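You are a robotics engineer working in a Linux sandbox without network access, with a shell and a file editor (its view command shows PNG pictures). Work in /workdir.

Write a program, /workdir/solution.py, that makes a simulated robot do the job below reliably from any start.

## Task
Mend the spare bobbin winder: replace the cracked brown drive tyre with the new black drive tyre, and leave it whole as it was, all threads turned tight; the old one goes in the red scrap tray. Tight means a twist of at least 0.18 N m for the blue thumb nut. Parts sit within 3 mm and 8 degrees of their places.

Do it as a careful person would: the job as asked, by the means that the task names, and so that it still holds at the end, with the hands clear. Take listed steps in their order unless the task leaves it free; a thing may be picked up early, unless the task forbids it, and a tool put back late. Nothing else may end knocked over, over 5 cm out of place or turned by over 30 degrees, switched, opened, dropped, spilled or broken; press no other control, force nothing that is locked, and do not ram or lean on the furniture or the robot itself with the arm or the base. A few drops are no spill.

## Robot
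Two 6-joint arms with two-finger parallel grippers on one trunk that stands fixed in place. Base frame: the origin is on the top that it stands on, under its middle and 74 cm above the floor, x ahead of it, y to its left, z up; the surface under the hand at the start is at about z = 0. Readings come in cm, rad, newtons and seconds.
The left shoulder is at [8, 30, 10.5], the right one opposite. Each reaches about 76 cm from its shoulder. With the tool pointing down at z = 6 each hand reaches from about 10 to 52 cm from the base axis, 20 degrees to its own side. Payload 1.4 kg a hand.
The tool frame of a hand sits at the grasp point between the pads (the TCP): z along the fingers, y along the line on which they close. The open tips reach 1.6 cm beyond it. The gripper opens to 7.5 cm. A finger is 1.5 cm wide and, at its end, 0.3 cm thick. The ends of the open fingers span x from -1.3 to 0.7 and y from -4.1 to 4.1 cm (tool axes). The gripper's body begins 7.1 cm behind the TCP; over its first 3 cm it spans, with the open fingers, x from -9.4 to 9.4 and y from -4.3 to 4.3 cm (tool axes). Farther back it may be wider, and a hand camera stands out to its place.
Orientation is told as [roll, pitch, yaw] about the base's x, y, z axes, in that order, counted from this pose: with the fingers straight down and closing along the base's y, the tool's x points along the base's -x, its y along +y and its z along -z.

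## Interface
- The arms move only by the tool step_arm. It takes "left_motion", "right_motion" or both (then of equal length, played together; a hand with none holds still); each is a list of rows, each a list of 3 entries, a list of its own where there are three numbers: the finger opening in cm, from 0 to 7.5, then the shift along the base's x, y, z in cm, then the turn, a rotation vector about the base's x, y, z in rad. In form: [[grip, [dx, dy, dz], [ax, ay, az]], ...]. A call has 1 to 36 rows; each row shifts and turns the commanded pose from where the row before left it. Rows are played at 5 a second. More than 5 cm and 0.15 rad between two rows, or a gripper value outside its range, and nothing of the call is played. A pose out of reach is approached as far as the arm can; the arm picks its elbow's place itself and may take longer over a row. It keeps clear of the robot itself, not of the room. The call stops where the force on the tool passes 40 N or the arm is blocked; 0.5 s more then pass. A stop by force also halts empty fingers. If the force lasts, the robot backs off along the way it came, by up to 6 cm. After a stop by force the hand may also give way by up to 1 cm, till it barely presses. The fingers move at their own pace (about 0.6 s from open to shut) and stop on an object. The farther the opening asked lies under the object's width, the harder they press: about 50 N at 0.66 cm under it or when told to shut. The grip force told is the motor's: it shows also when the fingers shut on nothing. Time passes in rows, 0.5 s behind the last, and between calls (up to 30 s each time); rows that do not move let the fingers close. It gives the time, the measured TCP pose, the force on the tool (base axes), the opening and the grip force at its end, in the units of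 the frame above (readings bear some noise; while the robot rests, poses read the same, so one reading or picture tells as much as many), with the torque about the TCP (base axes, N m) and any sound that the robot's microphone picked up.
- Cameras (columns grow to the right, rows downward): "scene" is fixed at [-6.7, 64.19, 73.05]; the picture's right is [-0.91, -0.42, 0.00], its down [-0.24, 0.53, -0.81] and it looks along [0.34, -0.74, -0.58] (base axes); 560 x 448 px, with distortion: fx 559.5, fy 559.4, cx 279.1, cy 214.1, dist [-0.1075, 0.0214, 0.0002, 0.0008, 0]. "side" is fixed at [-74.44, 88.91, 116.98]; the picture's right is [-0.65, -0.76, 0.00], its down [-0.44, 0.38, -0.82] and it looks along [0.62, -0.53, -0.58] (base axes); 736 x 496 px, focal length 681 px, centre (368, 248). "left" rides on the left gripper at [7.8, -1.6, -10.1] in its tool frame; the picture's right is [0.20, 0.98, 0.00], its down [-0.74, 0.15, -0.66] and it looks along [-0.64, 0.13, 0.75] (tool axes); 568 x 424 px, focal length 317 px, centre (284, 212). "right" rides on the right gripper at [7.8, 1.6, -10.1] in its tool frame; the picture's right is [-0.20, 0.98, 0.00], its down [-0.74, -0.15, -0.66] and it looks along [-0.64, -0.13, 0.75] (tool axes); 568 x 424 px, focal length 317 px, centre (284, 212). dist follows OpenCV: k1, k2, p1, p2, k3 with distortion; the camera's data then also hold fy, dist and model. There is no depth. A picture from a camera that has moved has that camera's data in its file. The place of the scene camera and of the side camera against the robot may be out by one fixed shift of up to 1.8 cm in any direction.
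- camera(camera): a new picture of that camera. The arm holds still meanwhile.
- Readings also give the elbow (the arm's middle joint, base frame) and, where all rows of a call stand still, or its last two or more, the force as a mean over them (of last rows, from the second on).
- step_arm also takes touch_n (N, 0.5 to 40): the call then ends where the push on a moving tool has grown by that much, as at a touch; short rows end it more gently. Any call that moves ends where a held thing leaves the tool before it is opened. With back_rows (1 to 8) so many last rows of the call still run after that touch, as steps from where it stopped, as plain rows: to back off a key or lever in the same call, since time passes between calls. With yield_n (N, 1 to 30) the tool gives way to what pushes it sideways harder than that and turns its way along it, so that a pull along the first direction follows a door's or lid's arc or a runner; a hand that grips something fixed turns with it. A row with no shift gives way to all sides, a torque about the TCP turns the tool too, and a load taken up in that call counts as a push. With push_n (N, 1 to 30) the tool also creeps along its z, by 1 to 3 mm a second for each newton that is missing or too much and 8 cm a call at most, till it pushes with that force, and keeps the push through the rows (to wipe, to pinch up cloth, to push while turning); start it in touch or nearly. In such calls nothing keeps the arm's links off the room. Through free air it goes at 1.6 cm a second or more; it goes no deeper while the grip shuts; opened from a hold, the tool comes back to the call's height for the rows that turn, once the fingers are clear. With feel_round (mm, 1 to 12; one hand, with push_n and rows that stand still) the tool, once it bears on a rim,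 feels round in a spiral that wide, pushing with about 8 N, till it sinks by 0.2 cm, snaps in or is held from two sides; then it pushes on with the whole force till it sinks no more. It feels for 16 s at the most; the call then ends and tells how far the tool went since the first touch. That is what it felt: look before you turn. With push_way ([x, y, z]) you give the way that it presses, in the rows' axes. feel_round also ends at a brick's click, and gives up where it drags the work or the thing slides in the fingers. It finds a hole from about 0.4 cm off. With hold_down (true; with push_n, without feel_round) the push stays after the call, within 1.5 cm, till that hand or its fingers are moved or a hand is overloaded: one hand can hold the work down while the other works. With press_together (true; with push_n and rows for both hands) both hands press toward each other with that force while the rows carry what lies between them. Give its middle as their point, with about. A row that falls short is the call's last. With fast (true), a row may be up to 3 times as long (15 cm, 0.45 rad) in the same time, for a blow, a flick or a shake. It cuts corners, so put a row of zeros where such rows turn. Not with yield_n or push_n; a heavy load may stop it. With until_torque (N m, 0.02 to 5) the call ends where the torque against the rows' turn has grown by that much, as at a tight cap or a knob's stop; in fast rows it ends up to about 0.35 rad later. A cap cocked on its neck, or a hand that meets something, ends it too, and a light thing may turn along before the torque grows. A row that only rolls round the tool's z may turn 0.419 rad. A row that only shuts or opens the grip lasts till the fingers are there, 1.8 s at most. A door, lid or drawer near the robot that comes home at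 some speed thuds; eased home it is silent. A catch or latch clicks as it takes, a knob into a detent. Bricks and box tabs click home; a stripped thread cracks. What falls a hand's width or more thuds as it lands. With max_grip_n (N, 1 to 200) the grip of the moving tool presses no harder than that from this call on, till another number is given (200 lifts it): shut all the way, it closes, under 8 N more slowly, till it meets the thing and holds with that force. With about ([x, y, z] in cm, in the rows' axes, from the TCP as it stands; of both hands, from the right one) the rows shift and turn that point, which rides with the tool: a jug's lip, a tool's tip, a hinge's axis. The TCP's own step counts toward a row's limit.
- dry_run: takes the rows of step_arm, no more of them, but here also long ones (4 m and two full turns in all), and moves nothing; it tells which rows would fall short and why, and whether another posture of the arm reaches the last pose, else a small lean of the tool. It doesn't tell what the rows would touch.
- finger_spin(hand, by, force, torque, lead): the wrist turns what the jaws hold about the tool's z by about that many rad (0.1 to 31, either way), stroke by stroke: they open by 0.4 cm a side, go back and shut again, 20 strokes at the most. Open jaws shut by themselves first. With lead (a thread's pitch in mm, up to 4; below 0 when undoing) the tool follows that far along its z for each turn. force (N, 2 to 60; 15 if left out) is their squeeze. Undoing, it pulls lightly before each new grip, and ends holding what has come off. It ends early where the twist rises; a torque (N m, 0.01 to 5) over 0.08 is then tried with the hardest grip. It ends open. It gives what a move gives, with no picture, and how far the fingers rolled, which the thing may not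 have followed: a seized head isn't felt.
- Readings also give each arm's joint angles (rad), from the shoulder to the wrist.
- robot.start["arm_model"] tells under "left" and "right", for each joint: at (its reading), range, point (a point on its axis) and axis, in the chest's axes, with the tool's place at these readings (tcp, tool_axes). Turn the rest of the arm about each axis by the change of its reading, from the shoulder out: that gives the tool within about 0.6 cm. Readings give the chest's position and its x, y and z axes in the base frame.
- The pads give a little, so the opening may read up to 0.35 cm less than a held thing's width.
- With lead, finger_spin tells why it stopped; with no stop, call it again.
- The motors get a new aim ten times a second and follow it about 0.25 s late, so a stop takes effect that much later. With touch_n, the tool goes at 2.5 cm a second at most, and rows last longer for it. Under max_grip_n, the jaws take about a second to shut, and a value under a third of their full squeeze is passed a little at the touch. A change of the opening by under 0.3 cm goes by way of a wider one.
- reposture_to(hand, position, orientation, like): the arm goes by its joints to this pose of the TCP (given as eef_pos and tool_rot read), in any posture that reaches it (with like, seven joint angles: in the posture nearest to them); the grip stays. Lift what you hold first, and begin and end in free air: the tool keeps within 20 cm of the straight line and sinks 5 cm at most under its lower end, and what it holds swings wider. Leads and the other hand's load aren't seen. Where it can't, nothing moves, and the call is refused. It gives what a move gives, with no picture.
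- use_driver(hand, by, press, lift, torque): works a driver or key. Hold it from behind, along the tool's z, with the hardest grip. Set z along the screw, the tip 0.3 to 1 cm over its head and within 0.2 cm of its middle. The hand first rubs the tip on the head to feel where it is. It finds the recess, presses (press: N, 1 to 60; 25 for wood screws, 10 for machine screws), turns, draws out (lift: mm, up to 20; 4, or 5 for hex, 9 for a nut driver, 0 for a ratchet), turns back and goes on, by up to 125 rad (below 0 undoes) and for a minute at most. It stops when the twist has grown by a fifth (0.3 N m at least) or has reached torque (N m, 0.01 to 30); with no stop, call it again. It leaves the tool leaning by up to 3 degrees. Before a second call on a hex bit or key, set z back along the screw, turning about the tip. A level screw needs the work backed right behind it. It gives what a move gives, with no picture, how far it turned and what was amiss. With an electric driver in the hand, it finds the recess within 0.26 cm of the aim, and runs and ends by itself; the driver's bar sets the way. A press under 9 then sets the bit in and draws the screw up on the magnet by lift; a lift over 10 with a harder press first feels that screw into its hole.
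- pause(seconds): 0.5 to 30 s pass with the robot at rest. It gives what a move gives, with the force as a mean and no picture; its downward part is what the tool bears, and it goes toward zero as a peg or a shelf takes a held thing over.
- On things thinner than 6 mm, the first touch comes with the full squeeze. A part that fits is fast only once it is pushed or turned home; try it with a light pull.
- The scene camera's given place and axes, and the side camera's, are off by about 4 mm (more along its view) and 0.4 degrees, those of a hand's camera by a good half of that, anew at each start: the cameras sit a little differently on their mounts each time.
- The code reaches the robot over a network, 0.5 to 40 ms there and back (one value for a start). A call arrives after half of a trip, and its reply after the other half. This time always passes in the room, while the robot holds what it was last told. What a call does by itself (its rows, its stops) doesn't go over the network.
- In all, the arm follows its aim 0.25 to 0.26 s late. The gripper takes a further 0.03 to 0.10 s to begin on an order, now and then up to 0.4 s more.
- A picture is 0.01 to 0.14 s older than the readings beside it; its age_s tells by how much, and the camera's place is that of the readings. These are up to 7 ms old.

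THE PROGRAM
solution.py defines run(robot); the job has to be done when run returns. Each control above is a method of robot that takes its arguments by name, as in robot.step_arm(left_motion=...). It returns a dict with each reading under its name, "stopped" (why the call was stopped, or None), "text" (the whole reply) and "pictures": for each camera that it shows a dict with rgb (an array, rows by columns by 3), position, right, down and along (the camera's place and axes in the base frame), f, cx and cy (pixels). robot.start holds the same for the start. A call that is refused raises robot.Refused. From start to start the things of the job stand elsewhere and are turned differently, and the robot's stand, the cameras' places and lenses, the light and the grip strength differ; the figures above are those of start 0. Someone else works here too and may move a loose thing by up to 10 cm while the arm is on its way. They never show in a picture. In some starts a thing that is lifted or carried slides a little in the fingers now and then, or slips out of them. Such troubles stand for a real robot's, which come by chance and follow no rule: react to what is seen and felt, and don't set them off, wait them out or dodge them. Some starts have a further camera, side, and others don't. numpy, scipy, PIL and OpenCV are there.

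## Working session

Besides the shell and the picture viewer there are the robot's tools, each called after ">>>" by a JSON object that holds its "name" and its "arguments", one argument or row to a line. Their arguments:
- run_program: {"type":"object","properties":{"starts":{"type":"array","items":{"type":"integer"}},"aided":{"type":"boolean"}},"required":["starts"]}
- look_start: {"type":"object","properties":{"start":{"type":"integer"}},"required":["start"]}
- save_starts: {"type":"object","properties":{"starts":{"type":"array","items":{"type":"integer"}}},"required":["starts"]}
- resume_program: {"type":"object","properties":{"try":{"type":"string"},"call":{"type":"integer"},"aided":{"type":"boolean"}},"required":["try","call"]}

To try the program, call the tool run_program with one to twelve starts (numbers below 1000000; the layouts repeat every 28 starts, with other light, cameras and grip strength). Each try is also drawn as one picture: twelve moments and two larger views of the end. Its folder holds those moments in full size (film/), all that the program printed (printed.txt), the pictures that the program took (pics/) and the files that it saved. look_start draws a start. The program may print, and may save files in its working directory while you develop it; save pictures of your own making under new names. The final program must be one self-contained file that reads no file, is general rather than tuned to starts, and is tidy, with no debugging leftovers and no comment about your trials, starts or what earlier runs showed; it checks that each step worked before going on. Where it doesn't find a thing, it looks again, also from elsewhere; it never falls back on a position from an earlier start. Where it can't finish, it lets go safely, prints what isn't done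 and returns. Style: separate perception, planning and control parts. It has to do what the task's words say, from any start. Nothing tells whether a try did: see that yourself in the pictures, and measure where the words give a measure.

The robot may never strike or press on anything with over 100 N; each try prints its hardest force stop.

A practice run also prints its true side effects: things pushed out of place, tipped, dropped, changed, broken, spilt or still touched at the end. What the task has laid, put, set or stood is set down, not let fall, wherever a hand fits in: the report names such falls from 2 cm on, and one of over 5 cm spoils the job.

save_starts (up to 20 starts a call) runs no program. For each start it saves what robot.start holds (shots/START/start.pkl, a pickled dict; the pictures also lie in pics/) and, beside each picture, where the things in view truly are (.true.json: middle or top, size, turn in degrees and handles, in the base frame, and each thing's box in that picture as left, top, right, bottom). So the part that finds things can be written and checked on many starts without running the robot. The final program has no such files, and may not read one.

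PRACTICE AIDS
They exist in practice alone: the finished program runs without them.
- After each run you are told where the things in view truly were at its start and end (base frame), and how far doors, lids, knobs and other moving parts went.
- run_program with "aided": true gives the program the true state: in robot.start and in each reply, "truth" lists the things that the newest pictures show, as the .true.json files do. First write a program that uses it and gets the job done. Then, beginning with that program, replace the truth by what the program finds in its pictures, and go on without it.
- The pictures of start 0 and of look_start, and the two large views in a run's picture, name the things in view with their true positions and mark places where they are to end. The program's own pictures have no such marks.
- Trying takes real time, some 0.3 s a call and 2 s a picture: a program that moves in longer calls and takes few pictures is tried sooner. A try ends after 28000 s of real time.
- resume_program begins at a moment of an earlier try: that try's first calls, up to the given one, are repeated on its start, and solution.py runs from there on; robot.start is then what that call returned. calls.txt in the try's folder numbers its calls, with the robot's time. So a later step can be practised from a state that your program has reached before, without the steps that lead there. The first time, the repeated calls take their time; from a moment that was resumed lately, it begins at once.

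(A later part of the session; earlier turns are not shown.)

>>> {"name": "run_program", "arguments": {
  "starts": [216,217,218,219,220,221,222,223,224,225,226,227],
  "aided": false
}}

```text
start 216: the program ran to its end; ended at 686 s after 475 calls; force stops 0; side effects: none; picture: runs/029_start216/film.png
truly, at the start (base frame, cm): spare winder body middle [32.9, 9.7, 5.6], turned -93.0 degrees; black drive tyre middle [18.9, 12.9, 1.5], turned 71.0 degrees; clamp plate middle [33.0, 11.9, 7.3], turned -93.0 degrees; brass collar middle [33.0, 11.9, 8.5], turned -93.0 degrees; blue thumb nut middle [33.0, 11.9, 9.9], turned -93.0 degrees; cracked brown drive tyre middle [33.0, 11.9, 6.0], turned -93.0 degrees; scrap tray top [23.8, -9.7, 1.6], turned -60.0 degrees; tension knob middle [42.2, 28.6, 2.2], turned -90.0 degrees; tension knob middle [36.0, 28.6, 2.2], turned -90.0 degrees; red cone spring middle [42.2, 35.0, 2.9], turned -90.0 degrees; green cone spring middle [36.0, 35.0, 2.9], turned -90.0 degrees; tension knob middle [48.4, 28.6, 2.2], turned -90.0 degrees; yellow cone spring middle [48.4, 35.0, 2.9], turned -90.0 degrees; black release collar middle [42.2, 41.4, 2.4], turned -90.0 degrees; black release collar middle [36.0, 41.4, 2.4], turned -90.0 degrees; tension unit base middle [27.2, 34.4, 4.5], turned -90.0 degrees
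truly, at the end (base frame, cm): spare winder body middle [32.9, 9.7, 5.6], turned -93.0 degrees; black drive tyre middle [33.1, 12.0, 6.0], turned 27.0 degrees; clamp plate middle [33.1, 11.9, 7.3], turned -44.0 degrees; brass collar middle [33.0, 11.9, 8.5], turned -171.0 degrees; blue thumb nut middle [33.0, 11.9, 9.9], turned -107.0 degrees; cracked brown drive tyre middle [23.8, -10.1, 2.2], turned -176.0 degrees; scrap tray top [23.8, -9.7, 1.6], turned -60.0 degrees; tension knob middle [42.2, 28.6, 2.2], turned -90.0 degrees; tension knob middle [36.0, 28.6, 2.2], turned -90.0 degrees; red cone spring middle [42.2, 35.0, 2.9], turned -90.0 degrees; green cone spring middle [36.0, 35.0, 2.9], turned -90.0 degrees; tension knob middle [48.4, 28.6, 2.2], turned -90.0 degrees; yellow cone spring middle [48.4, 35.0, 2.9], turned -90.0 degrees; black release collar middle [42.2, 41.4, 2.4], turned -90.0 degrees; black release collar middle [36.0, 41.4, 2.4], turned -90.0 degrees; tension unit base middle [27.2, 34.4, 4.5], turned -90.0 degrees
fit the brass collar: the brass collar isn't where it was
The thumb nut is done up with about 0.28 N m.
The winder is mended.

start 217: the program ran to its end; ended at 714 s after 503 calls; force stops 0; side effects: none; picture: runs/029_start217/film.png
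truly, at the start (base frame, cm): spare winder body middle [28.1, 4.2, 5.6], turned -87.0 degrees; black drive tyre middle [18.1, 8.6, 1.8], turned -138.0 degrees; clamp plate middle [28.0, 6.4, 7.3], turned -87.0 degrees; blue thumb nut middle [28.0, 6.4, 9.9], turned -87.0 degrees; cracked brown drive tyre middle [28.0, 6.4, 6.0], turned -87.0 degrees; scrap tray top [37.5, -16.3, 1.6], turned -91.0 degrees; tension knob middle [37.2, 28.6, 2.2], turned -90.0 degrees; tension knob middle [43.4, 28.6, 2.2], turned -90.0 degrees; red cone spring middle [37.2, 35.0, 2.9], turned -90.0 degrees; yellow cone spring middle [43.4, 35.0, 2.9], turned -90.0 degrees; tension knob middle [31.0, 28.6, 2.2], turned -90.0 degrees; green cone spring middle [31.0, 35.0, 2.9], turned -90.0 degrees; black release collar middle [37.2, 41.4, 2.4], turned -90.0 degrees; black release collar middle [43.4, 41.4, 2.4], turned -90.0 degrees; red scrap tray middle [37.5, -16.3, 2.3], turned -91.0 degrees; black release collar middle [31.0, 41.4, 2.4], turned -90.0 degrees
truly, at the end (base frame, cm): spare winder body middle [28.0, 4.2, 5.6], turned -87.0 degrees; black drive tyre middle [28.0, 6.4, 6.0], turned -165.0 degrees; clamp plate middle [28.0, 6.4, 7.3], turned -88.0 degrees; brass collar middle [28.0, 6.4, 8.5], turned -91.0 degrees; blue thumb nut middle [27.9, 6.4, 9.9], turned -113.0 degrees; cracked brown drive tyre middle [37.2, -16.5, 2.2], turned -149.0 degrees; scrap tray top [37.5, -16.3, 1.6], turned -91.0 degrees; tension knob middle [37.2, 28.6, 2.2], turned -90.0 degrees; tension knob middle [43.4, 28.6, 2.2], turned -90.0 degrees; red cone spring middle [37.2, 35.0, 2.9], turned -90.0 degrees; yellow cone spring middle [43.4, 35.0, 2.9], turned -90.0 degrees;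 tension knob middle [31.0, 28.6, 2.2], turned -90.0 degrees; green cone spring middle [31.0, 35.0, 2.9], turned -90.0 degrees; black release collar middle [37.2, 41.4, 2.4], turned -90.0 degrees; black release collar middle [43.4, 41.4, 2.4], turned -90.0 degrees; red scrap tray middle [37.5, -16.3, 2.3], turned -91.0 degrees
The thumb nut is done up with about 0.28 N m.
The winder is mended.

start 218: the program ran to its end; ended at 730 s after 546 calls; force stops 0; side effects: none; picture: runs/029_start218/film.png
truly, at the start (base frame, cm): spare winder body middle [39.3, 3.7, 5.6], turned -43.0 degrees; black drive tyre middle [21.4, 0.8, 1.8], turned -100.0 degrees; clamp plate middle [37.7, 5.2, 7.3], turned -43.0 degrees; brass collar middle [37.7, 5.2, 8.5], turned -43.0 degrees; blue thumb nut middle [37.7, 5.2, 9.9], turned -43.0 degrees; cracked brown drive tyre middle [37.7, 5.2, 6.0], turned -43.0 degrees; scrap tray top [42.2, -15.6, 1.6], turned -92.0 degrees; tension knob middle [42.2, 28.6, 2.2], turned -90.0 degrees; tension knob middle [36.0, 28.6, 2.2], turned -90.0 degrees; red cone spring middle [42.2, 35.0, 2.9], turned -90.0 degrees; green cone spring middle [36.0, 35.0, 2.9], turned -90.0 degrees; tension knob middle [48.4, 28.6, 2.2], turned -90.0 degrees; yellow cone spring middle [48.4, 35.0, 2.9], turned -90.0 degrees; black release collar middle [42.2, 41.4, 2.4], turned -90.0 degrees; black release collar middle [36.0, 41.4, 2.4], turned -90.0 degrees; tension unit base middle [27.2, 34.4, 4.5], turned -90.0 degrees
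truly, at the end (base frame, cm): spare winder body middle [39.3, 3.8, 5.6], turned -43.0 degrees; black drive tyre middle [37.8, 5.3, 6.0], turned -79.0 degrees; clamp plate middle [37.8, 5.3, 7.3], turned -47.0 degrees; brass collar middle [37.7, 5.3, 8.5], turned 14.0 degrees; blue thumb nut middle [37.7, 5.3, 9.9], turned 25.0 degrees; cracked brown drive tyre middle [42.1, -15.7, 2.2], turned -18.0 degrees; scrap tray top [42.2, -15.6, 1.6], turned -92.0 degrees; tension knob middle [42.2, 28.6, 2.2], turned -90.0 degrees; tension knob middle [36.0, 28.6, 2.2], turned -90.0 degrees; red cone spring middle [42.2, 35.0, 2.9], turned -90.0 degrees; green cone spring middle [36.0, 35.0, 2.9], turned -90.0 degrees; tension knob middle [48.4, 28.6, 2.2], turned -90.0 degrees; black release collar middle [42.2, 41.4, 2.4], turned -90.0 degrees; black release collar middle [36.0, 41.4, 2.4], turned -90.0 degrees; tension unit base middle [27.2, 34.4, 4.5], turned -90.0 degrees; red scrap tray middle [42.2, -15.6, 2.3], turned -92.0 degrees
The thumb nut is done up with about 0.38 N m.
The winder is mended.

start 219: the program ran to its end; ended at 674 s after 497 calls; force stops 0; side effects: none; picture: runs/029_start219/film.png
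truly, at the start (base frame, cm): spare winder body middle [32.9, 2.9, 5.6], turned -103.0 degrees; black drive tyre middle [23.4, 11.6, 1.8], turned 171.0 degrees; clamp plate middle [33.4, 5.0, 7.3], turned -103.0 degrees; blue thumb nut middle [33.4, 5.0, 9.9], turned -103.0 degrees; cracked brown drive tyre middle [33.4, 5.0, 6.0], turned -103.0 degrees; scrap tray top [18.4, -4.7, 1.6], turned 161.0 degrees; red cone spring middle [42.2, 30.0, 2.9], turned -90.0 degrees; green cone spring middle [36.0, 30.0, 2.9], turned -90.0 degrees; tension knob middle [42.2, 23.6, 2.2], turned -90.0 degrees; tension knob middle [36.0, 23.6, 2.2], turned -90.0 degrees; black release collar middle [42.2, 36.4, 2.4], turned -90.0 degrees; black release collar middle [36.0, 36.4, 2.4], turned -90.0 degrees; yellow cone spring middle [48.4, 30.0, 2.9], turned -90.0 degrees; tension knob middle [48.4, 23.6, 2.2], turned -90.0 degrees; black release collar middle [48.4, 36.4, 2.4], turned -90.0 degrees; tension unit base middle [27.2, 29.4, 4.5], turned -90.0 degrees
truly, at the end (base frame, cm): spare winder body middle [32.9, 2.9, 5.6], turned -103.0 degrees; black drive tyre middle [33.4, 5.0, 6.0], turned 155.0 degrees; clamp plate middle [33.3, 5.0, 7.3], turned -114.0 degrees; brass collar middle [33.3, 5.1, 8.5], turned -148.0 degrees; blue thumb nut middle [33.3, 5.1, 9.9], turned -41.0 degrees; cracked brown drive tyre middle [18.6, -4.9, 2.2], turned -142.0 degrees; scrap tray top [18.3, -4.7, 1.6], turned 161.0 degrees; red cone spring middle [42.2, 30.0, 2.9], turned -90.0 degrees; green cone spring middle [36.0, 30.0, 2.9], turned -90.0 degrees; tension knob middle [42.2, 23.6, 2.2], turned -90.0 degrees; tension knob middle [36.0, 23.6, 2.2], turned -90.0 degrees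; black release collar middle [42.2, 36.4, 2.4], turned -90.0 degrees; black release collar middle [36.0, 36.4, 2.4], turned -90.0 degrees; yellow cone spring middle [48.4, 30.0, 2.9], turned -90.0 degrees; tension knob middle [48.4, 23.6, 2.2], turned -90.0 degrees; black release collar middle [48.4, 36.4, 2.4], turned -90.0 degrees
The thumb nut is done up with about 0.34 N m.
The winder is mended.

start 220: the program ran to its end; ended at 666 s after 488 calls; force stops 0; side effects: none; picture: runs/029_start220/film.png
truly, at the start (base frame, cm): spare winder body middle [37.2, 6.3, 5.6], turned -81.0 degrees; black drive tyre middle [25.4, 11.6, 1.8], turned -179.0 degrees; clamp plate middle [36.9, 8.5, 7.3], turned -81.0 degrees; blue thumb nut middle [36.9, 8.5, 9.9], turned -81.0 degrees; cracked brown drive tyre middle [36.9, 8.5, 6.0], turned -81.0 degrees; scrap tray top [35.8, -12.0, 1.6], turned 110.0 degrees; red cone spring middle [42.2, 30.0, 2.9], turned -90.0 degrees; green cone spring middle [36.0, 30.0, 2.9], turned -90.0 degrees; tension knob middle [42.2, 23.6, 2.2], turned -90.0 degrees; tension knob middle [36.0, 23.6, 2.2], turned -90.0 degrees; black release collar middle [42.2, 36.4, 2.4], turned -90.0 degrees; black release collar middle [36.0, 36.4, 2.4], turned -90.0 degrees; yellow cone spring middle [48.4, 30.0, 2.9], turned -90.0 degrees; tension knob middle [48.4, 23.6, 2.2], turned -90.0 degrees; black release collar middle [48.4, 36.4, 2.4], turned -90.0 degrees; tension unit kit board middle [36.0, 39.6, 1.3], turned -90.0 degrees
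truly, at the end (base frame, cm): spare winder body middle [37.2, 6.3, 5.6], turned -81.0 degrees; black drive tyre middle [36.8, 8.5, 6.0], turned 153.0 degrees; clamp plate middle [36.9, 8.5, 7.3], turned -83.0 degrees; brass collar middle [36.8, 8.5, 8.5], turned -67.0 degrees; blue thumb nut middle [36.9, 8.5, 9.9], turned -96.0 degrees; cracked brown drive tyre middle [35.9, -12.0, 2.2], turned -67.0 degrees; scrap tray top [35.8, -12.0, 1.6], turned 110.0 degrees; red cone spring middle [42.2, 30.0, 2.9], turned -90.0 degrees; green cone spring middle [36.0, 30.0, 2.9], turned -90.0 degrees; tension knob middle [42.2, 23.6, 2.2], turned -90.0 degrees; tension knob middle [36.0, 23.6, 2.2], turned -90.0 degrees; black release collar middle [42.2, 36.4, 2.4], turned -90.0 degrees; black release collar middle [36.0, 36.4, 2.4], turned -90.0 degrees; yellow cone spring middle [48.4, 30.0, 2.9], turned -90.0 degrees; tension knob middle [48.4, 23.6, 2.2], turned -90.0 degrees; black release collar middle [48.4, 36.4, 2.4], turned -90.0 degrees
The thumb nut is done up with about 0.34 N m.
The winder is mended.

start 221: the program ran to its end; ended at 802 s after 576 calls; force stops 0; side effects: none; picture: runs/029_start221/film.png
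truly, at the start (base frame, cm): spare winder body middle [34.0, 1.9, 5.6], turned -101.0 degrees; black drive tyre middle [25.1, 9.8, 1.8], turned -93.0 degrees; clamp plate middle [34.4, 4.1, 7.3], turned -101.0 degrees; brass collar middle [34.4, 4.1, 8.5], turned -101.0 degrees; blue thumb nut middle [34.4, 4.1, 9.9], turned -101.0 degrees; cracked brown drive tyre middle [34.4, 4.1, 6.0], turned -101.0 degrees; scrap tray top [24.8, -15.9, 1.6], turned -71.0 degrees; red cone spring middle [42.2, 30.0, 2.9], turned -90.0 degrees; green cone spring middle [36.0, 30.0, 2.9], turned -90.0 degrees; tension knob middle [42.2, 23.6, 2.2], turned -90.0 degrees; tension knob middle [36.0, 23.6, 2.2], turned -90.0 degrees; black release collar middle [42.2, 36.4, 2.4], turned -90.0 degrees; black release collar middle [36.0, 36.4, 2.4], turned -90.0 degrees; yellow cone spring middle [48.4, 30.0, 2.9], turned -90.0 degrees; tension knob middle [48.4, 23.6, 2.2], turned -90.0 degrees; black release collar middle [48.4, 36.4, 2.4], turned -90.0 degrees
truly, at the end (base frame, cm): spare winder body middle [34.0, 1.9, 5.6], turned -102.0 degrees; black drive tyre middle [34.4, 4.1, 6.0], turned -91.0 degrees; clamp plate middle [34.4, 4.1, 7.3], turned -61.0 degrees; brass collar middle [34.4, 4.1, 8.5], turned -111.0 degrees; blue thumb nut middle [34.4, 4.1, 9.9], turned -38.0 degrees; cracked brown drive tyre middle [25.1, -16.2, 2.2], turned -83.0 degrees; scrap tray top [24.8, -15.9, 1.6], turned -71.0 degrees; red cone spring middle [42.2, 30.0, 2.9], turned -90.0 degrees; green cone spring middle [36.0, 30.0, 2.9], turned -90.0 degrees; tension knob middle [42.2, 23.6, 2.2], turned -90.0 degrees; tension knob middle [36.0, 23.6, 2.2], turned -90.0 degrees; black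 release collar middle [42.2, 36.4, 2.4], turned -90.0 degrees; black release collar middle [36.0, 36.4, 2.4], turned -90.0 degrees; tension knob middle [48.4, 23.6, 2.2], turned -90.0 degrees; black release collar middle [48.4, 36.4, 2.4], turned -90.0 degrees; tension unit base middle [27.2, 29.4, 4.5], turned -90.0 degrees
fit the clamp plate: the clamp plate isn't where it was
The thumb nut is done up with about 0.33 N m.
The winder is mended.

start 222: the program ran to its end; ended at 716 s after 526 calls; force stops 0; side effects: none; picture: runs/029_start222/film.png
truly, at the start (base frame, cm): spare winder body middle [28.3, 3.8, 5.6], turned -78.0 degrees; black drive tyre middle [16.2, 8.5, 1.7], turned -142.0 degrees; clamp plate middle [27.8, 5.9, 7.3], turned -78.0 degrees; blue thumb nut middle [27.8, 5.9, 9.9], turned -78.0 degrees; cracked brown drive tyre middle [27.8, 5.9, 6.0], turned -78.0 degrees; scrap tray top [32.5, -16.6, 1.6], turned -32.0 degrees; red cone spring middle [42.2, 30.0, 2.9], turned -90.0 degrees; green cone spring middle [36.0, 30.0, 2.9], turned -90.0 degrees; tension knob middle [42.2, 23.6, 2.2], turned -90.0 degrees; tension knob middle [36.0, 23.6, 2.2], turned -90.0 degrees; black release collar middle [42.2, 36.4, 2.4], turned -90.0 degrees; black release collar middle [36.0, 36.4, 2.4], turned -90.0 degrees; yellow cone spring middle [48.4, 30.0, 2.9], turned -90.0 degrees; tension knob middle [48.4, 23.6, 2.2], turned -90.0 degrees; black release collar middle [48.4, 36.4, 2.4], turned -90.0 degrees; tension unit kit board middle [36.0, 39.6, 1.3], turned -90.0 degrees
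truly, at the end (base frame, cm): spare winder body middle [28.3, 3.8, 5.6], turned -79.0 degrees; black drive tyre middle [27.9, 5.9, 6.0], turned 171.0 degrees; clamp plate middle [27.9, 5.9, 7.3], turned -79.0 degrees; brass collar middle [27.9, 5.9, 8.5], turned -79.0 degrees; blue thumb nut middle [27.9, 5.9, 9.9], turned -121.0 degrees; cracked brown drive tyre middle [32.7, -16.8, 2.2], turned -146.0 degrees; scrap tray top [32.7, -16.8, 1.6], turned -32.0 degrees; red cone spring middle [42.2, 30.0, 2.9], turned -90.0 degrees; green cone spring middle [36.0, 30.0, 2.9], turned -90.0 degrees; black release collar middle [42.2, 36.4, 2.4], turned -90.0 degrees; black release collar middle [36.0, 36.4, 2.4], turned -90.0 degrees; yellow cone spring middle [48.4, 30.0, 2.9], turned -90.0 degrees; tension knob middle [48.4, 23.6, 2.2], turned -90.0 degrees; black release collar middle [48.4, 36.4, 2.4], turned -90.0 degrees; tension unit base middle [27.2, 29.4, 4.5], turned -90.0 degrees; tension unit kit board middle [36.0, 39.6, 1.3], turned -90.0 degrees
The thumb nut is done up with about 0.34 N m.
The winder is mended.

start 223: the program ran to its end; ended at 746 s after 552 calls; force stops 0; side effects: none; picture: runs/029_start223/film.png
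truly, at the start (base frame, cm): spare winder body middle [31.9, 2.3, 5.6], turned -77.0 degrees; black drive tyre middle [15.9, -3.6, 1.7], turned -57.0 degrees; clamp plate middle [31.4, 4.5, 7.3], turned -77.0 degrees; brass collar middle [31.4, 4.5, 8.5], turned -77.0 degrees; blue thumb nut middle [31.4, 4.5, 9.9], turned -77.0 degrees; cracked brown drive tyre middle [31.4, 4.5, 6.0], turned -77.0 degrees; scrap tray top [23.8, -14.6, 1.6], turned -78.0 degrees; red cone spring middle [42.2, 30.0, 2.9], turned -90.0 degrees; green cone spring middle [36.0, 30.0, 2.9], turned -90.0 degrees; tension knob middle [42.2, 23.6, 2.2], turned -90.0 degrees; tension knob middle [36.0, 23.6, 2.2], turned -90.0 degrees; black release collar middle [42.2, 36.4, 2.4], turned -90.0 degrees; black release collar middle [36.0, 36.4, 2.4], turned -90.0 degrees; yellow cone spring middle [48.4, 30.0, 2.9], turned -90.0 degrees; tension knob middle [48.4, 23.6, 2.2], turned -90.0 degrees; black release collar middle [48.4, 36.4, 2.4], turned -90.0 degrees
truly, at the end (base frame, cm): spare winder body middle [31.9, 2.3, 5.6], turned -77.0 degrees; black drive tyre middle [31.4, 4.5, 6.0], turned 26.0 degrees; clamp plate middle [31.4, 4.5, 7.3], turned -79.0 degrees; brass collar middle [31.4, 4.5, 8.5], turned -76.0 degrees; blue thumb nut middle [31.4, 4.5, 9.9], turned -113.0 degrees; cracked brown drive tyre middle [24.2, -14.9, 2.2], turned -56.0 degrees; scrap tray top [23.8, -14.7, 1.6], turned -78.0 degrees; red cone spring middle [42.2, 30.0, 2.9], turned -90.0 degrees; green cone spring middle [36.0, 30.0, 2.9], turned -90.0 degrees; tension knob middle [42.2, 23.6, 2.2], turned -90.0 degrees; tension knob middle [36.0, 23.6, 2.2], turned -90.0 degrees; black release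 collar middle [42.2, 36.4, 2.4], turned -90.0 degrees; black release collar middle [36.0, 36.4, 2.4], turned -90.0 degrees; yellow cone spring middle [48.4, 30.0, 2.9], turned -90.0 degrees; tension knob middle [48.4, 23.6, 2.2], turned -90.0 degrees; black release collar middle [48.4, 36.4, 2.4], turned -90.0 degrees
fit the brass collar: the brass collar isn't where it was
The thumb nut is done up with about 0.45 N m.
The winder is mended.

start 224: the program ran to its end; ended at 685 s after 479 calls; force stops 0; side effects: none; picture: runs/029_start224/film.png
truly, at the start (base frame, cm): spare winder body middle [33.2, -8.2, 5.6], turned -98.0 degrees; black drive tyre middle [17.3, 2.5, 1.6], turned 12.0 degrees; clamp plate middle [33.5, -6.0, 7.3], turned -98.0 degrees; blue thumb nut middle [33.5, -6.0, 9.9], turned -98.0 degrees; cracked brown drive tyre middle [33.5, -6.0, 6.0], turned -98.0 degrees; scrap tray top [39.7, -27.1, 1.6], turned -91.0 degrees; black release collar middle [42.2, 26.4, 2.4], turned -90.0 degrees; tension disc middle [42.2, 32.8, 2.3], turned -90.0 degrees; black release collar middle [36.0, 26.4, 2.4], turned -90.0 degrees; red scrap tray middle [39.7, -27.1, 2.3], turned -91.0 degrees; tension disc middle [36.0, 32.8, 2.3], turned -90.0 degrees; tension unit kit board middle [36.0, 29.6, 1.3], turned -90.0 degrees; black release collar middle [48.4, 26.4, 2.4], turned -90.0 degrees; tension disc middle [48.4, 32.8, 2.3], turned -90.0 degrees; red cone spring middle [42.2, 20.0, 2.9], turned -90.0 degrees; green cone spring middle [36.0, 20.0, 2.9], turned -90.0 degrees
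truly, at the end (base frame, cm): spare winder body middle [33.2, -8.2, 5.6], turned -98.0 degrees; black drive tyre middle [33.5, -6.0, 6.0], turned -129.0 degrees; clamp plate middle [33.5, -6.0, 7.3], turned -102.0 degrees; brass collar middle [33.5, -6.0, 8.5], turned -101.0 degrees; blue thumb nut middle [33.5, -6.0, 9.9], turned -77.0 degrees; cracked brown drive tyre middle [39.4, -27.3, 2.2], turned -141.0 degrees; scrap tray top [39.7, -27.1, 1.6], turned -91.0 degrees; black release collar middle [42.2, 26.4, 2.4], turned -90.0 degrees; tension disc middle [42.2, 32.8, 2.3], turned -90.0 degrees; black release collar middle [36.0, 26.4, 2.4], turned -90.0 degrees; tension disc middle [36.0, 32.8, 2.3], turned -90.0 degrees; red scrap tray middle [39.7, -27.1, 2.3], turned -91.0 degrees; tension unit kit board middle [36.0, 29.6, 1.3], turned -90.0 degrees; black release collar middle [48.4, 26.4, 2.4], turned -90.0 degrees; tension disc middle [48.4, 32.8, 2.3], turned -90.0 degrees; red cone spring middle [42.2, 20.0, 2.9], turned -90.0 degrees
The thumb nut is done up with about 0.30 N m.
The winder is mended.

start 225: the program ran to its end; ended at 660 s after 450 calls; force stops 0; side effects: none; picture: runs/029_start225/film.png
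truly, at the start (base frame, cm): spare winder body middle [24.8, 7.4, 5.6], turned -79.0 degrees; black drive tyre middle [23.9, -11.2, 1.8], turned 165.0 degrees; clamp plate middle [24.4, 9.5, 7.3], turned -79.0 degrees; blue thumb nut middle [24.4, 9.5, 9.9], turned -79.0 degrees; cracked brown drive tyre middle [24.4, 9.5, 6.0], turned -79.0 degrees; scrap tray top [34.9, -12.6, 1.6], turned -90.0 degrees; tension knob middle [37.2, 28.6, 2.2], turned -90.0 degrees; tension knob middle [43.4, 28.6, 2.2], turned -90.0 degrees; red cone spring middle [37.2, 35.0, 2.9], turned -90.0 degrees; yellow cone spring middle [43.4, 35.0, 2.9], turned -90.0 degrees; tension knob middle [31.0, 28.6, 2.2], turned -90.0 degrees; green cone spring middle [31.0, 35.0, 2.9], turned -90.0 degrees; black release collar middle [37.2, 41.4, 2.4], turned -90.0 degrees; black release collar middle [43.4, 41.4, 2.4], turned -90.0 degrees; black release collar middle [31.0, 41.4, 2.4], turned -90.0 degrees; tension unit base middle [22.2, 34.4, 4.5], turned -90.0 degrees
truly, at the end (base frame, cm): spare winder body middle [24.8, 7.4, 5.6], turned -80.0 degrees; black drive tyre middle [24.4, 9.5, 6.0], turned 155.0 degrees; clamp plate middle [24.3, 9.5, 7.3], turned -80.0 degrees; brass collar middle [24.3, 9.5, 8.5], turned -80.0 degrees; blue thumb nut middle [24.4, 9.5, 9.9], turned -105.0 degrees; cracked brown drive tyre middle [35.0, -12.4, 2.2], turned -69.0 degrees; scrap tray top [34.9, -12.6, 1.6], turned -90.0 degrees; tension knob middle [37.2, 28.6, 2.2], turned -90.0 degrees; tension knob middle [43.4, 28.6, 2.2], turned -90.0 degrees; red cone spring middle [37.2, 35.0, 2.9], turned -90.0 degrees; yellow cone spring middle [43.4, 35.0, 2.9], turned -90.0 degrees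; tension knob middle [31.0, 28.6, 2.2], turned -90.0 degrees; green cone spring middle [31.0, 35.0, 2.9], turned -90.0 degrees; black release collar middle [37.2, 41.4, 2.4], turned -90.0 degrees; black release collar middle [43.4, 41.4, 2.4], turned -90.0 degrees; black release collar middle [31.0, 41.4, 2.4], turned -90.0 degrees
The thumb nut is done up with about 0.29 N m.
The winder is mended.

start 226: the program ran to its end; ended at 697 s after 494 calls; force stops 0; side effects: none; picture: runs/029_start226/film.png
truly, at the start (base frame, cm): spare winder body middle [35.5, 4.1, 5.6], turned -139.0 degrees; black drive tyre middle [18.9, -15.5, 1.8], turned 68.0 degrees; clamp plate middle [37.1, 5.5, 7.3], turned -139.0 degrees; blue thumb nut middle [37.1, 5.5, 9.9], turned -139.0 degrees; cracked brown drive tyre middle [37.1, 5.5, 6.0], turned -139.0 degrees; scrap tray top [32.7, -14.7, 1.6], turned -161.0 degrees; red cone spring middle [42.2, 30.0, 2.9], turned -90.0 degrees; green cone spring middle [36.0, 30.0, 2.9], turned -90.0 degrees; tension knob middle [42.2, 23.6, 2.2], turned -90.0 degrees; tension knob middle [36.0, 23.6, 2.2], turned -90.0 degrees; black release collar middle [42.2, 36.4, 2.4], turned -90.0 degrees; black release collar middle [36.0, 36.4, 2.4], turned -90.0 degrees; yellow cone spring middle [48.4, 30.0, 2.9], turned -90.0 degrees; tension knob middle [48.4, 23.6, 2.2], turned -90.0 degrees; black release collar middle [48.4, 36.4, 2.4], turned -90.0 degrees; tension unit kit board middle [36.0, 39.6, 1.3], turned -90.0 degrees
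truly, at the end (base frame, cm): spare winder body middle [35.5, 4.2, 5.6], turned -140.0 degrees; black drive tyre middle [37.2, 5.6, 6.0], turned 83.0 degrees; clamp plate middle [37.2, 5.6, 7.3], turned -144.0 degrees; brass collar middle [37.2, 5.6, 8.5], turned -153.0 degrees; blue thumb nut middle [37.2, 5.6, 9.9], turned 132.0 degrees; cracked brown drive tyre middle [33.1, -14.8, 2.2], turned -158.0 degrees; scrap tray top [32.8, -14.7, 1.6], turned -161.0 degrees; red cone spring middle [42.2, 30.0, 2.9], turned -90.0 degrees; black release collar middle [42.2, 36.4, 2.4], turned -90.0 degrees; black release collar middle [36.0, 36.4, 2.4], turned -90.0 degrees; yellow cone spring middle [48.4, 30.0, 2.9], turned -90.0 degrees; tension knob middle [48.4, 23.6, 2.2], turned -90.0 degrees; black release collar middle [48.4, 36.4, 2.4], turned -90.0 degrees; tension unit base middle [27.2, 29.4, 4.5], turned -90.0 degrees; tension unit kit board middle [36.0, 39.6, 1.3], turned -90.0 degrees; tension disc middle [42.2, 42.8, 2.3], turned -90.0 degrees
The thumb nut is done up with about 0.33 N m.
The winder is mended.

start 227: the program ran to its end; ended at 731 s after 511 calls; force stops 0; side effects: none; picture: runs/029_start227/film.png
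truly, at the start (base frame, cm): spare winder body middle [21.8, 3.5, 5.6], turned -69.0 degrees; black drive tyre middle [27.2, -11.2, 1.8], turned -106.0 degrees; clamp plate middle [21.0, 5.6, 7.3], turned -69.0 degrees; blue thumb nut middle [21.0, 5.6, 9.9], turned -69.0 degrees; cracked brown drive tyre middle [21.0, 5.6, 6.0], turned -69.0 degrees; scrap tray top [37.2, -16.7, 1.6], turned -88.0 degrees; red cone spring middle [42.2, 30.0, 2.9], turned -90.0 degrees; green cone spring middle [36.0, 30.0, 2.9], turned -90.0 degrees; tension knob middle [42.2, 23.6, 2.2], turned -90.0 degrees; tension knob middle [36.0, 23.6, 2.2], turned -90.0 degrees; black release collar middle [42.2, 36.4, 2.4], turned -90.0 degrees; black release collar middle [36.0, 36.4, 2.4], turned -90.0 degrees; yellow cone spring middle [48.4, 30.0, 2.9], turned -90.0 degrees; tension knob middle [48.4, 23.6, 2.2], turned -90.0 degrees; black release collar middle [48.4, 36.4, 2.4], turned -90.0 degrees; tension unit base middle [27.2, 29.4, 4.5], turned -90.0 degrees
truly, at the end (base frame, cm): spare winder body middle [21.8, 3.6, 5.6], turned -69.0 degrees; black drive tyre middle [21.0, 5.6, 6.0], turned -130.0 degrees; clamp plate middle [21.0, 5.6, 7.3], turned -113.0 degrees; brass collar middle [21.1, 5.7, 8.5], turned -72.0 degrees; blue thumb nut middle [21.1, 5.6, 9.9], turned -106.0 degrees; cracked brown drive tyre middle [37.0, -16.7, 2.2], turned 26.0 degrees; scrap tray top [37.2, -16.7, 1.6], turned -88.0 degrees; red cone spring middle [42.2, 30.0, 2.9], turned -90.0 degrees; green cone spring middle [36.0, 30.0, 2.9], turned -90.0 degrees; tension knob middle [42.2, 23.6, 2.2], turned -90.0 degrees; tension knob middle [36.0, 23.6, 2.2], turned -90.0 degrees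; black release collar middle [42.2, 36.4, 2.4], turned -90.0 degrees; black release collar middle [36.0, 36.4, 2.4], turned -90.0 degrees; yellow cone spring middle [48.4, 30.0, 2.9], turned -90.0 degrees; tension knob middle [48.4, 23.6, 2.2], turned -90.0 degrees; black release collar middle [48.4, 36.4, 2.4], turned -90.0 degrees
fit the clamp plate: the clamp plate isn't where it was
The thumb nut is done up with about 0.37 N m.
The winder is mended.
```

View /workdir/runs/029_start221/film.png

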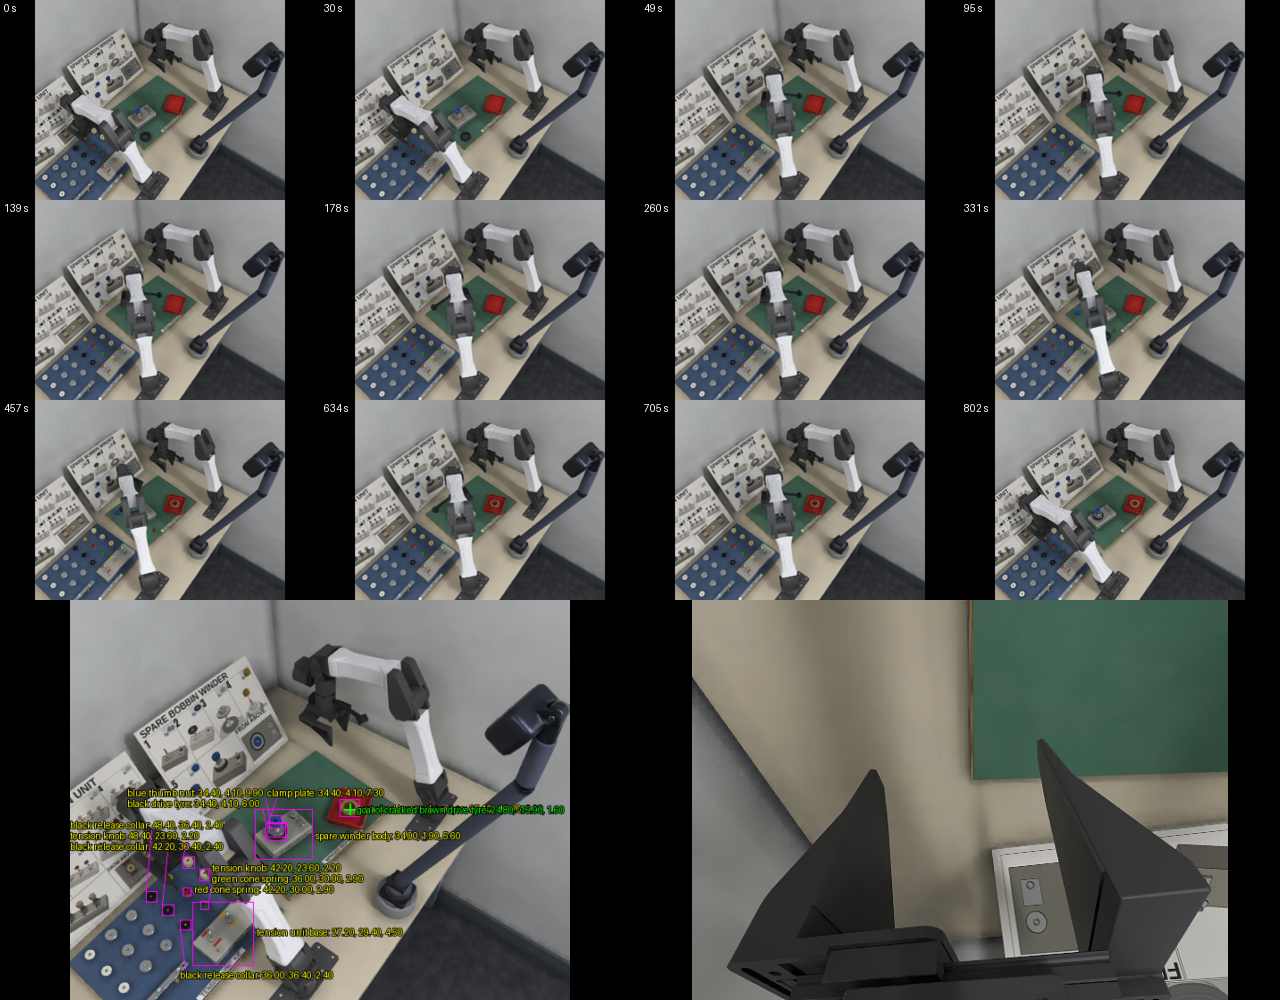

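```bash
cd /workdir; cp solution.py dev/final_029.py; cp -r src dev/src_029; ls runs/029_start221; ls runs/029_start221/pics | wc -l; cat runs/029_start221/printed.txt; head -20 runs/029_start221/calls.txt; cat dev/mp.py dev/pc.py
```

```text
calls.txt
film
film.png
pics
printed.txt
solution.py
270
fit the clamp plate: the clamp plate isn't where it was
The thumb nut is done up with about 0.33 N m.
The winder is mended.
1 1.4 s step_arm
2 2.7 s step_arm
3 4.1 s step_arm
4 5.4 s step_arm
5 6.6 s step_arm
6 6.6 s camera
7 7.6 s step_arm
8 7.6 s camera
9 8.6 s step_arm
10 8.6 s camera
11 10.3 s step_arm
12 11.7 s step_arm
13 13.0 s step_arm
14 14.4 s step_arm
15 15.5 s step_arm
16 15.6 s camera
17 16.5 s step_arm
18 16.6 s camera
19 17.5 s step_arm
20 17.6 s camera
import sys,glob,cv2,numpy as np
d,cols,S=sys.argv[1],int(sys.argv[2]),float(sys.argv[3]); r,s=d.split('.'); d=f'/workdir/runs/{int(r):03d}_start{s}/pics'
ims=[]
for n in sys.argv[4:]:
    f=glob.glob(f'{d}/{int(n):03d}_*.png')[0]; im=cv2.resize(cv2.imread(f),(int(568*S),int(424*S)),interpolation=cv2.INTER_AREA)[:int(340*S)].copy()
    cv2.putText(im,n,(4,16),0,0.55,(0,255,255),2); ims.append(im)
while len(ims)%cols: ims.append(0*ims[0])
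cv2.imwrite('/workdir/pics/m.png',np.vstack([np.hstack(ims[i:i+cols]) for i in range(0,len(ims),cols)]))
import sys,glob,os
r,s=sys.argv[1].split('.'); d=f'/workdir/runs/{int(r):03d}_start{s}'
pics=sorted(int(os.path.basename(f)[:-4].split('_')[0]) for f in glob.glob(d+'/pics/*.png')); pics=[p for p in pics if p]
cams=[l.split()[0] for l in open(d+'/calls.txt') if 'camera' in l]
print(len(pics),len(cams),' '.join(f'{p}:{c}' for p,c in zip(pics,cams) if int(sys.argv[2])<=p<=int(sys.argv[3])))
```

```bash
cd /workdir; python dev/mp.py 29.221 10 0.3 $(seq 110 209)
```

```text
Traceback (most recent call last):
  File "/workdir/dev/mp.py", line 5, in <module>
    f=glob.glob(f'{d}/{int(n):03d}_*.png')[0]; im=cv2.resize(cv2.imread(f),(int(568*S),int(424*S)),interpolation=cv2.INTER_AREA)[:int(340*S)].copy()
      ~~~~~~~~~~~~~~~~~~~~~~~~~~~~~~~~~~~~^^^
IndexError: list index out of range
```

View /workdir/pics/m.png

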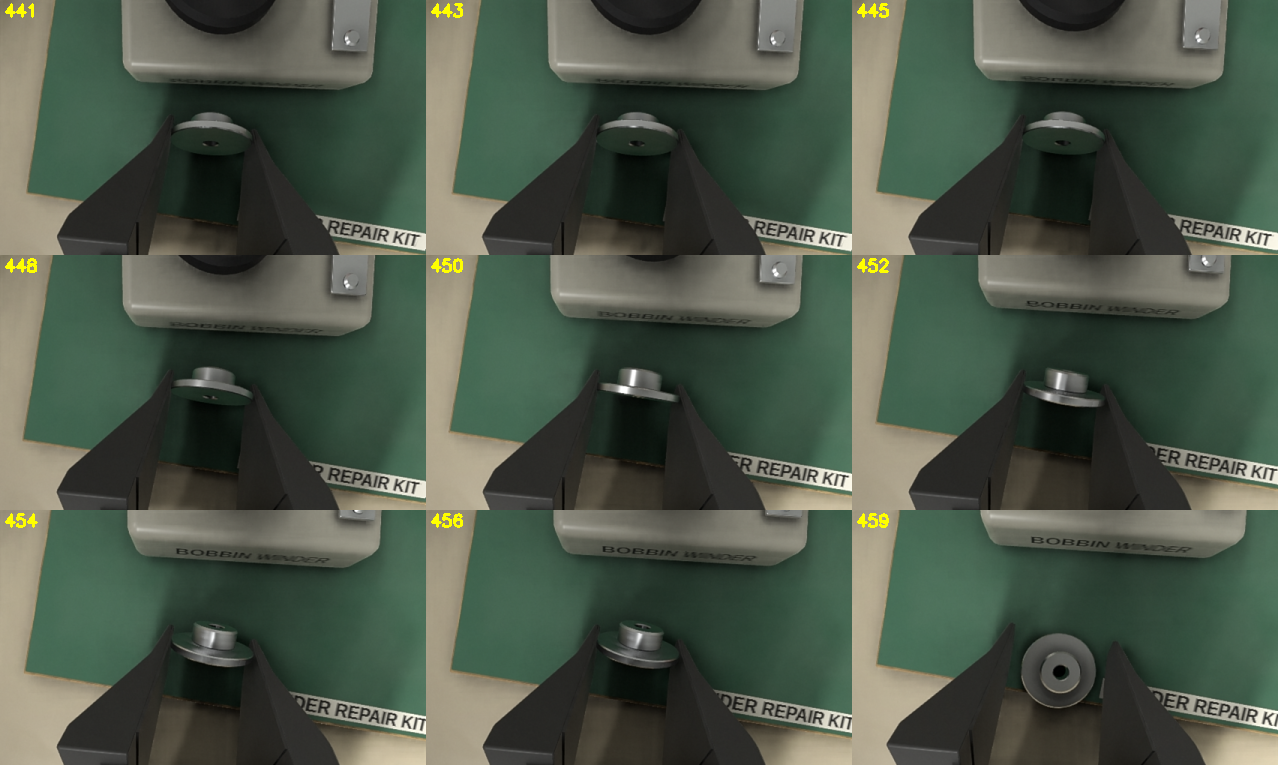

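```bash
cd /workdir; ls runs/029_start221/pics/*.png | tail -1; python dev/mp.py 29.221 8 0.35 $(seq 66 105)
```

```text
runs/029_start221/pics/623_left.pngTraceback (most recent call last):
  File "/workdir/dev/mp.py", line 5, in <module>
    f=glob.glob(f'{d}/{int(n):03d}_*.png')[0]; im=cv2.resize(cv2.imread(f),(int(568*S),int(424*S)),interpolation=cv2.INTER_AREA)[:int(340*S)].copy()
      ~~~~~~~~~~~~~~~~~~~~~~~~~~~~~~~~~~~~^^^
IndexError: list index out of range
```

View /workdir/pics/m.png

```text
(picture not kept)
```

```bash
cd /workdir; N=$(ls runs/029_start221/pics/*.png | xargs -n1 basename | cut -d_ -f1 | sed 's/^0*//' | awk '$1>=250 && $1<=480'); echo $N; python dev/mp.py 29.221 8 0.35 $N
```

```text
254 256 258 260 262 276 279 287 292 295 301 305 307 309 312 314 316 318 324 328 332 335 339 341 342 346 351 355 358 360 362 364 370 375 378 389 392 399 403 405 407 409 423 427 432 435 437 439 445 449 451 453 455 457 459 461 472 476 480
```

View /workdir/pics/m.png

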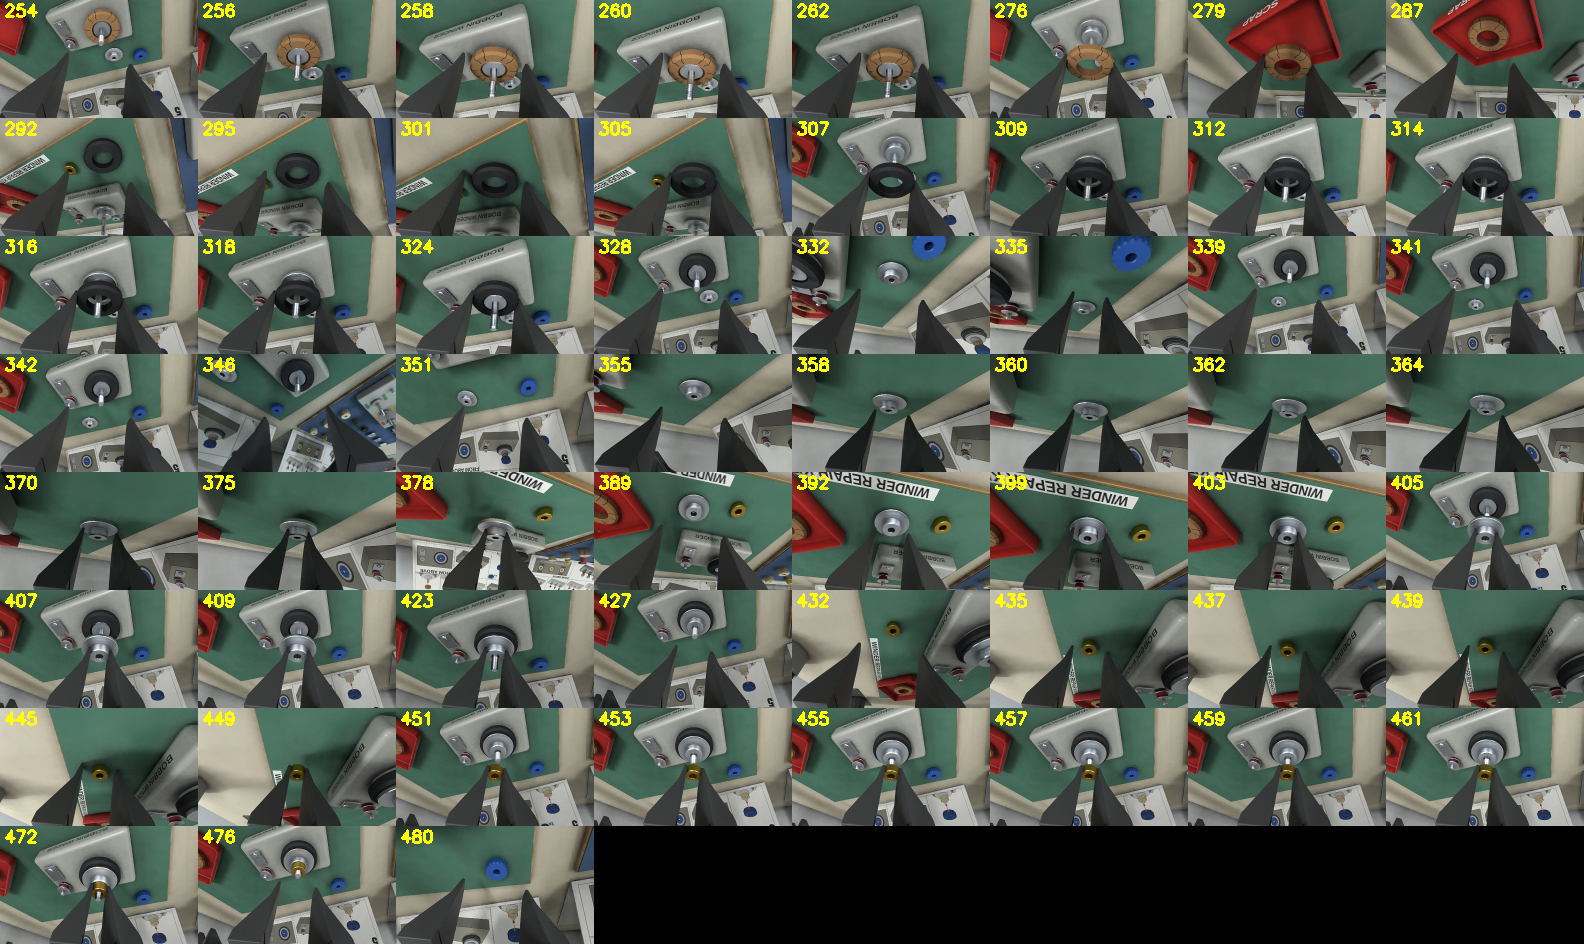

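```bash
cd /workdir; for s in 216 223 227; do case $s in 216) a=300;b=380;; 223) a=365;b=450;; 227) a=290;b=370;; esac; N=$(ls runs/029_start$s/pics/*.png | xargs -n1 basename | cut -d_ -f1 | sed 's/^0*//' | awk -v a=$a -v b=$b '$1>=a && $1<=b' | head -24); python dev/mp.py 29.$s 8 0.35 $N; cp pics/m.png pics/m$s.png; done; python -c "
import cv2,numpy as np
cv2.imwrite('pics/m3.png',np.vstack([np.vstack([cv2.imread(f'pics/m{s}.png'),np.full((8,1584,3),255,np.uint8)]) for s in (216,223,227)]))"
```

```text
(no output)
```

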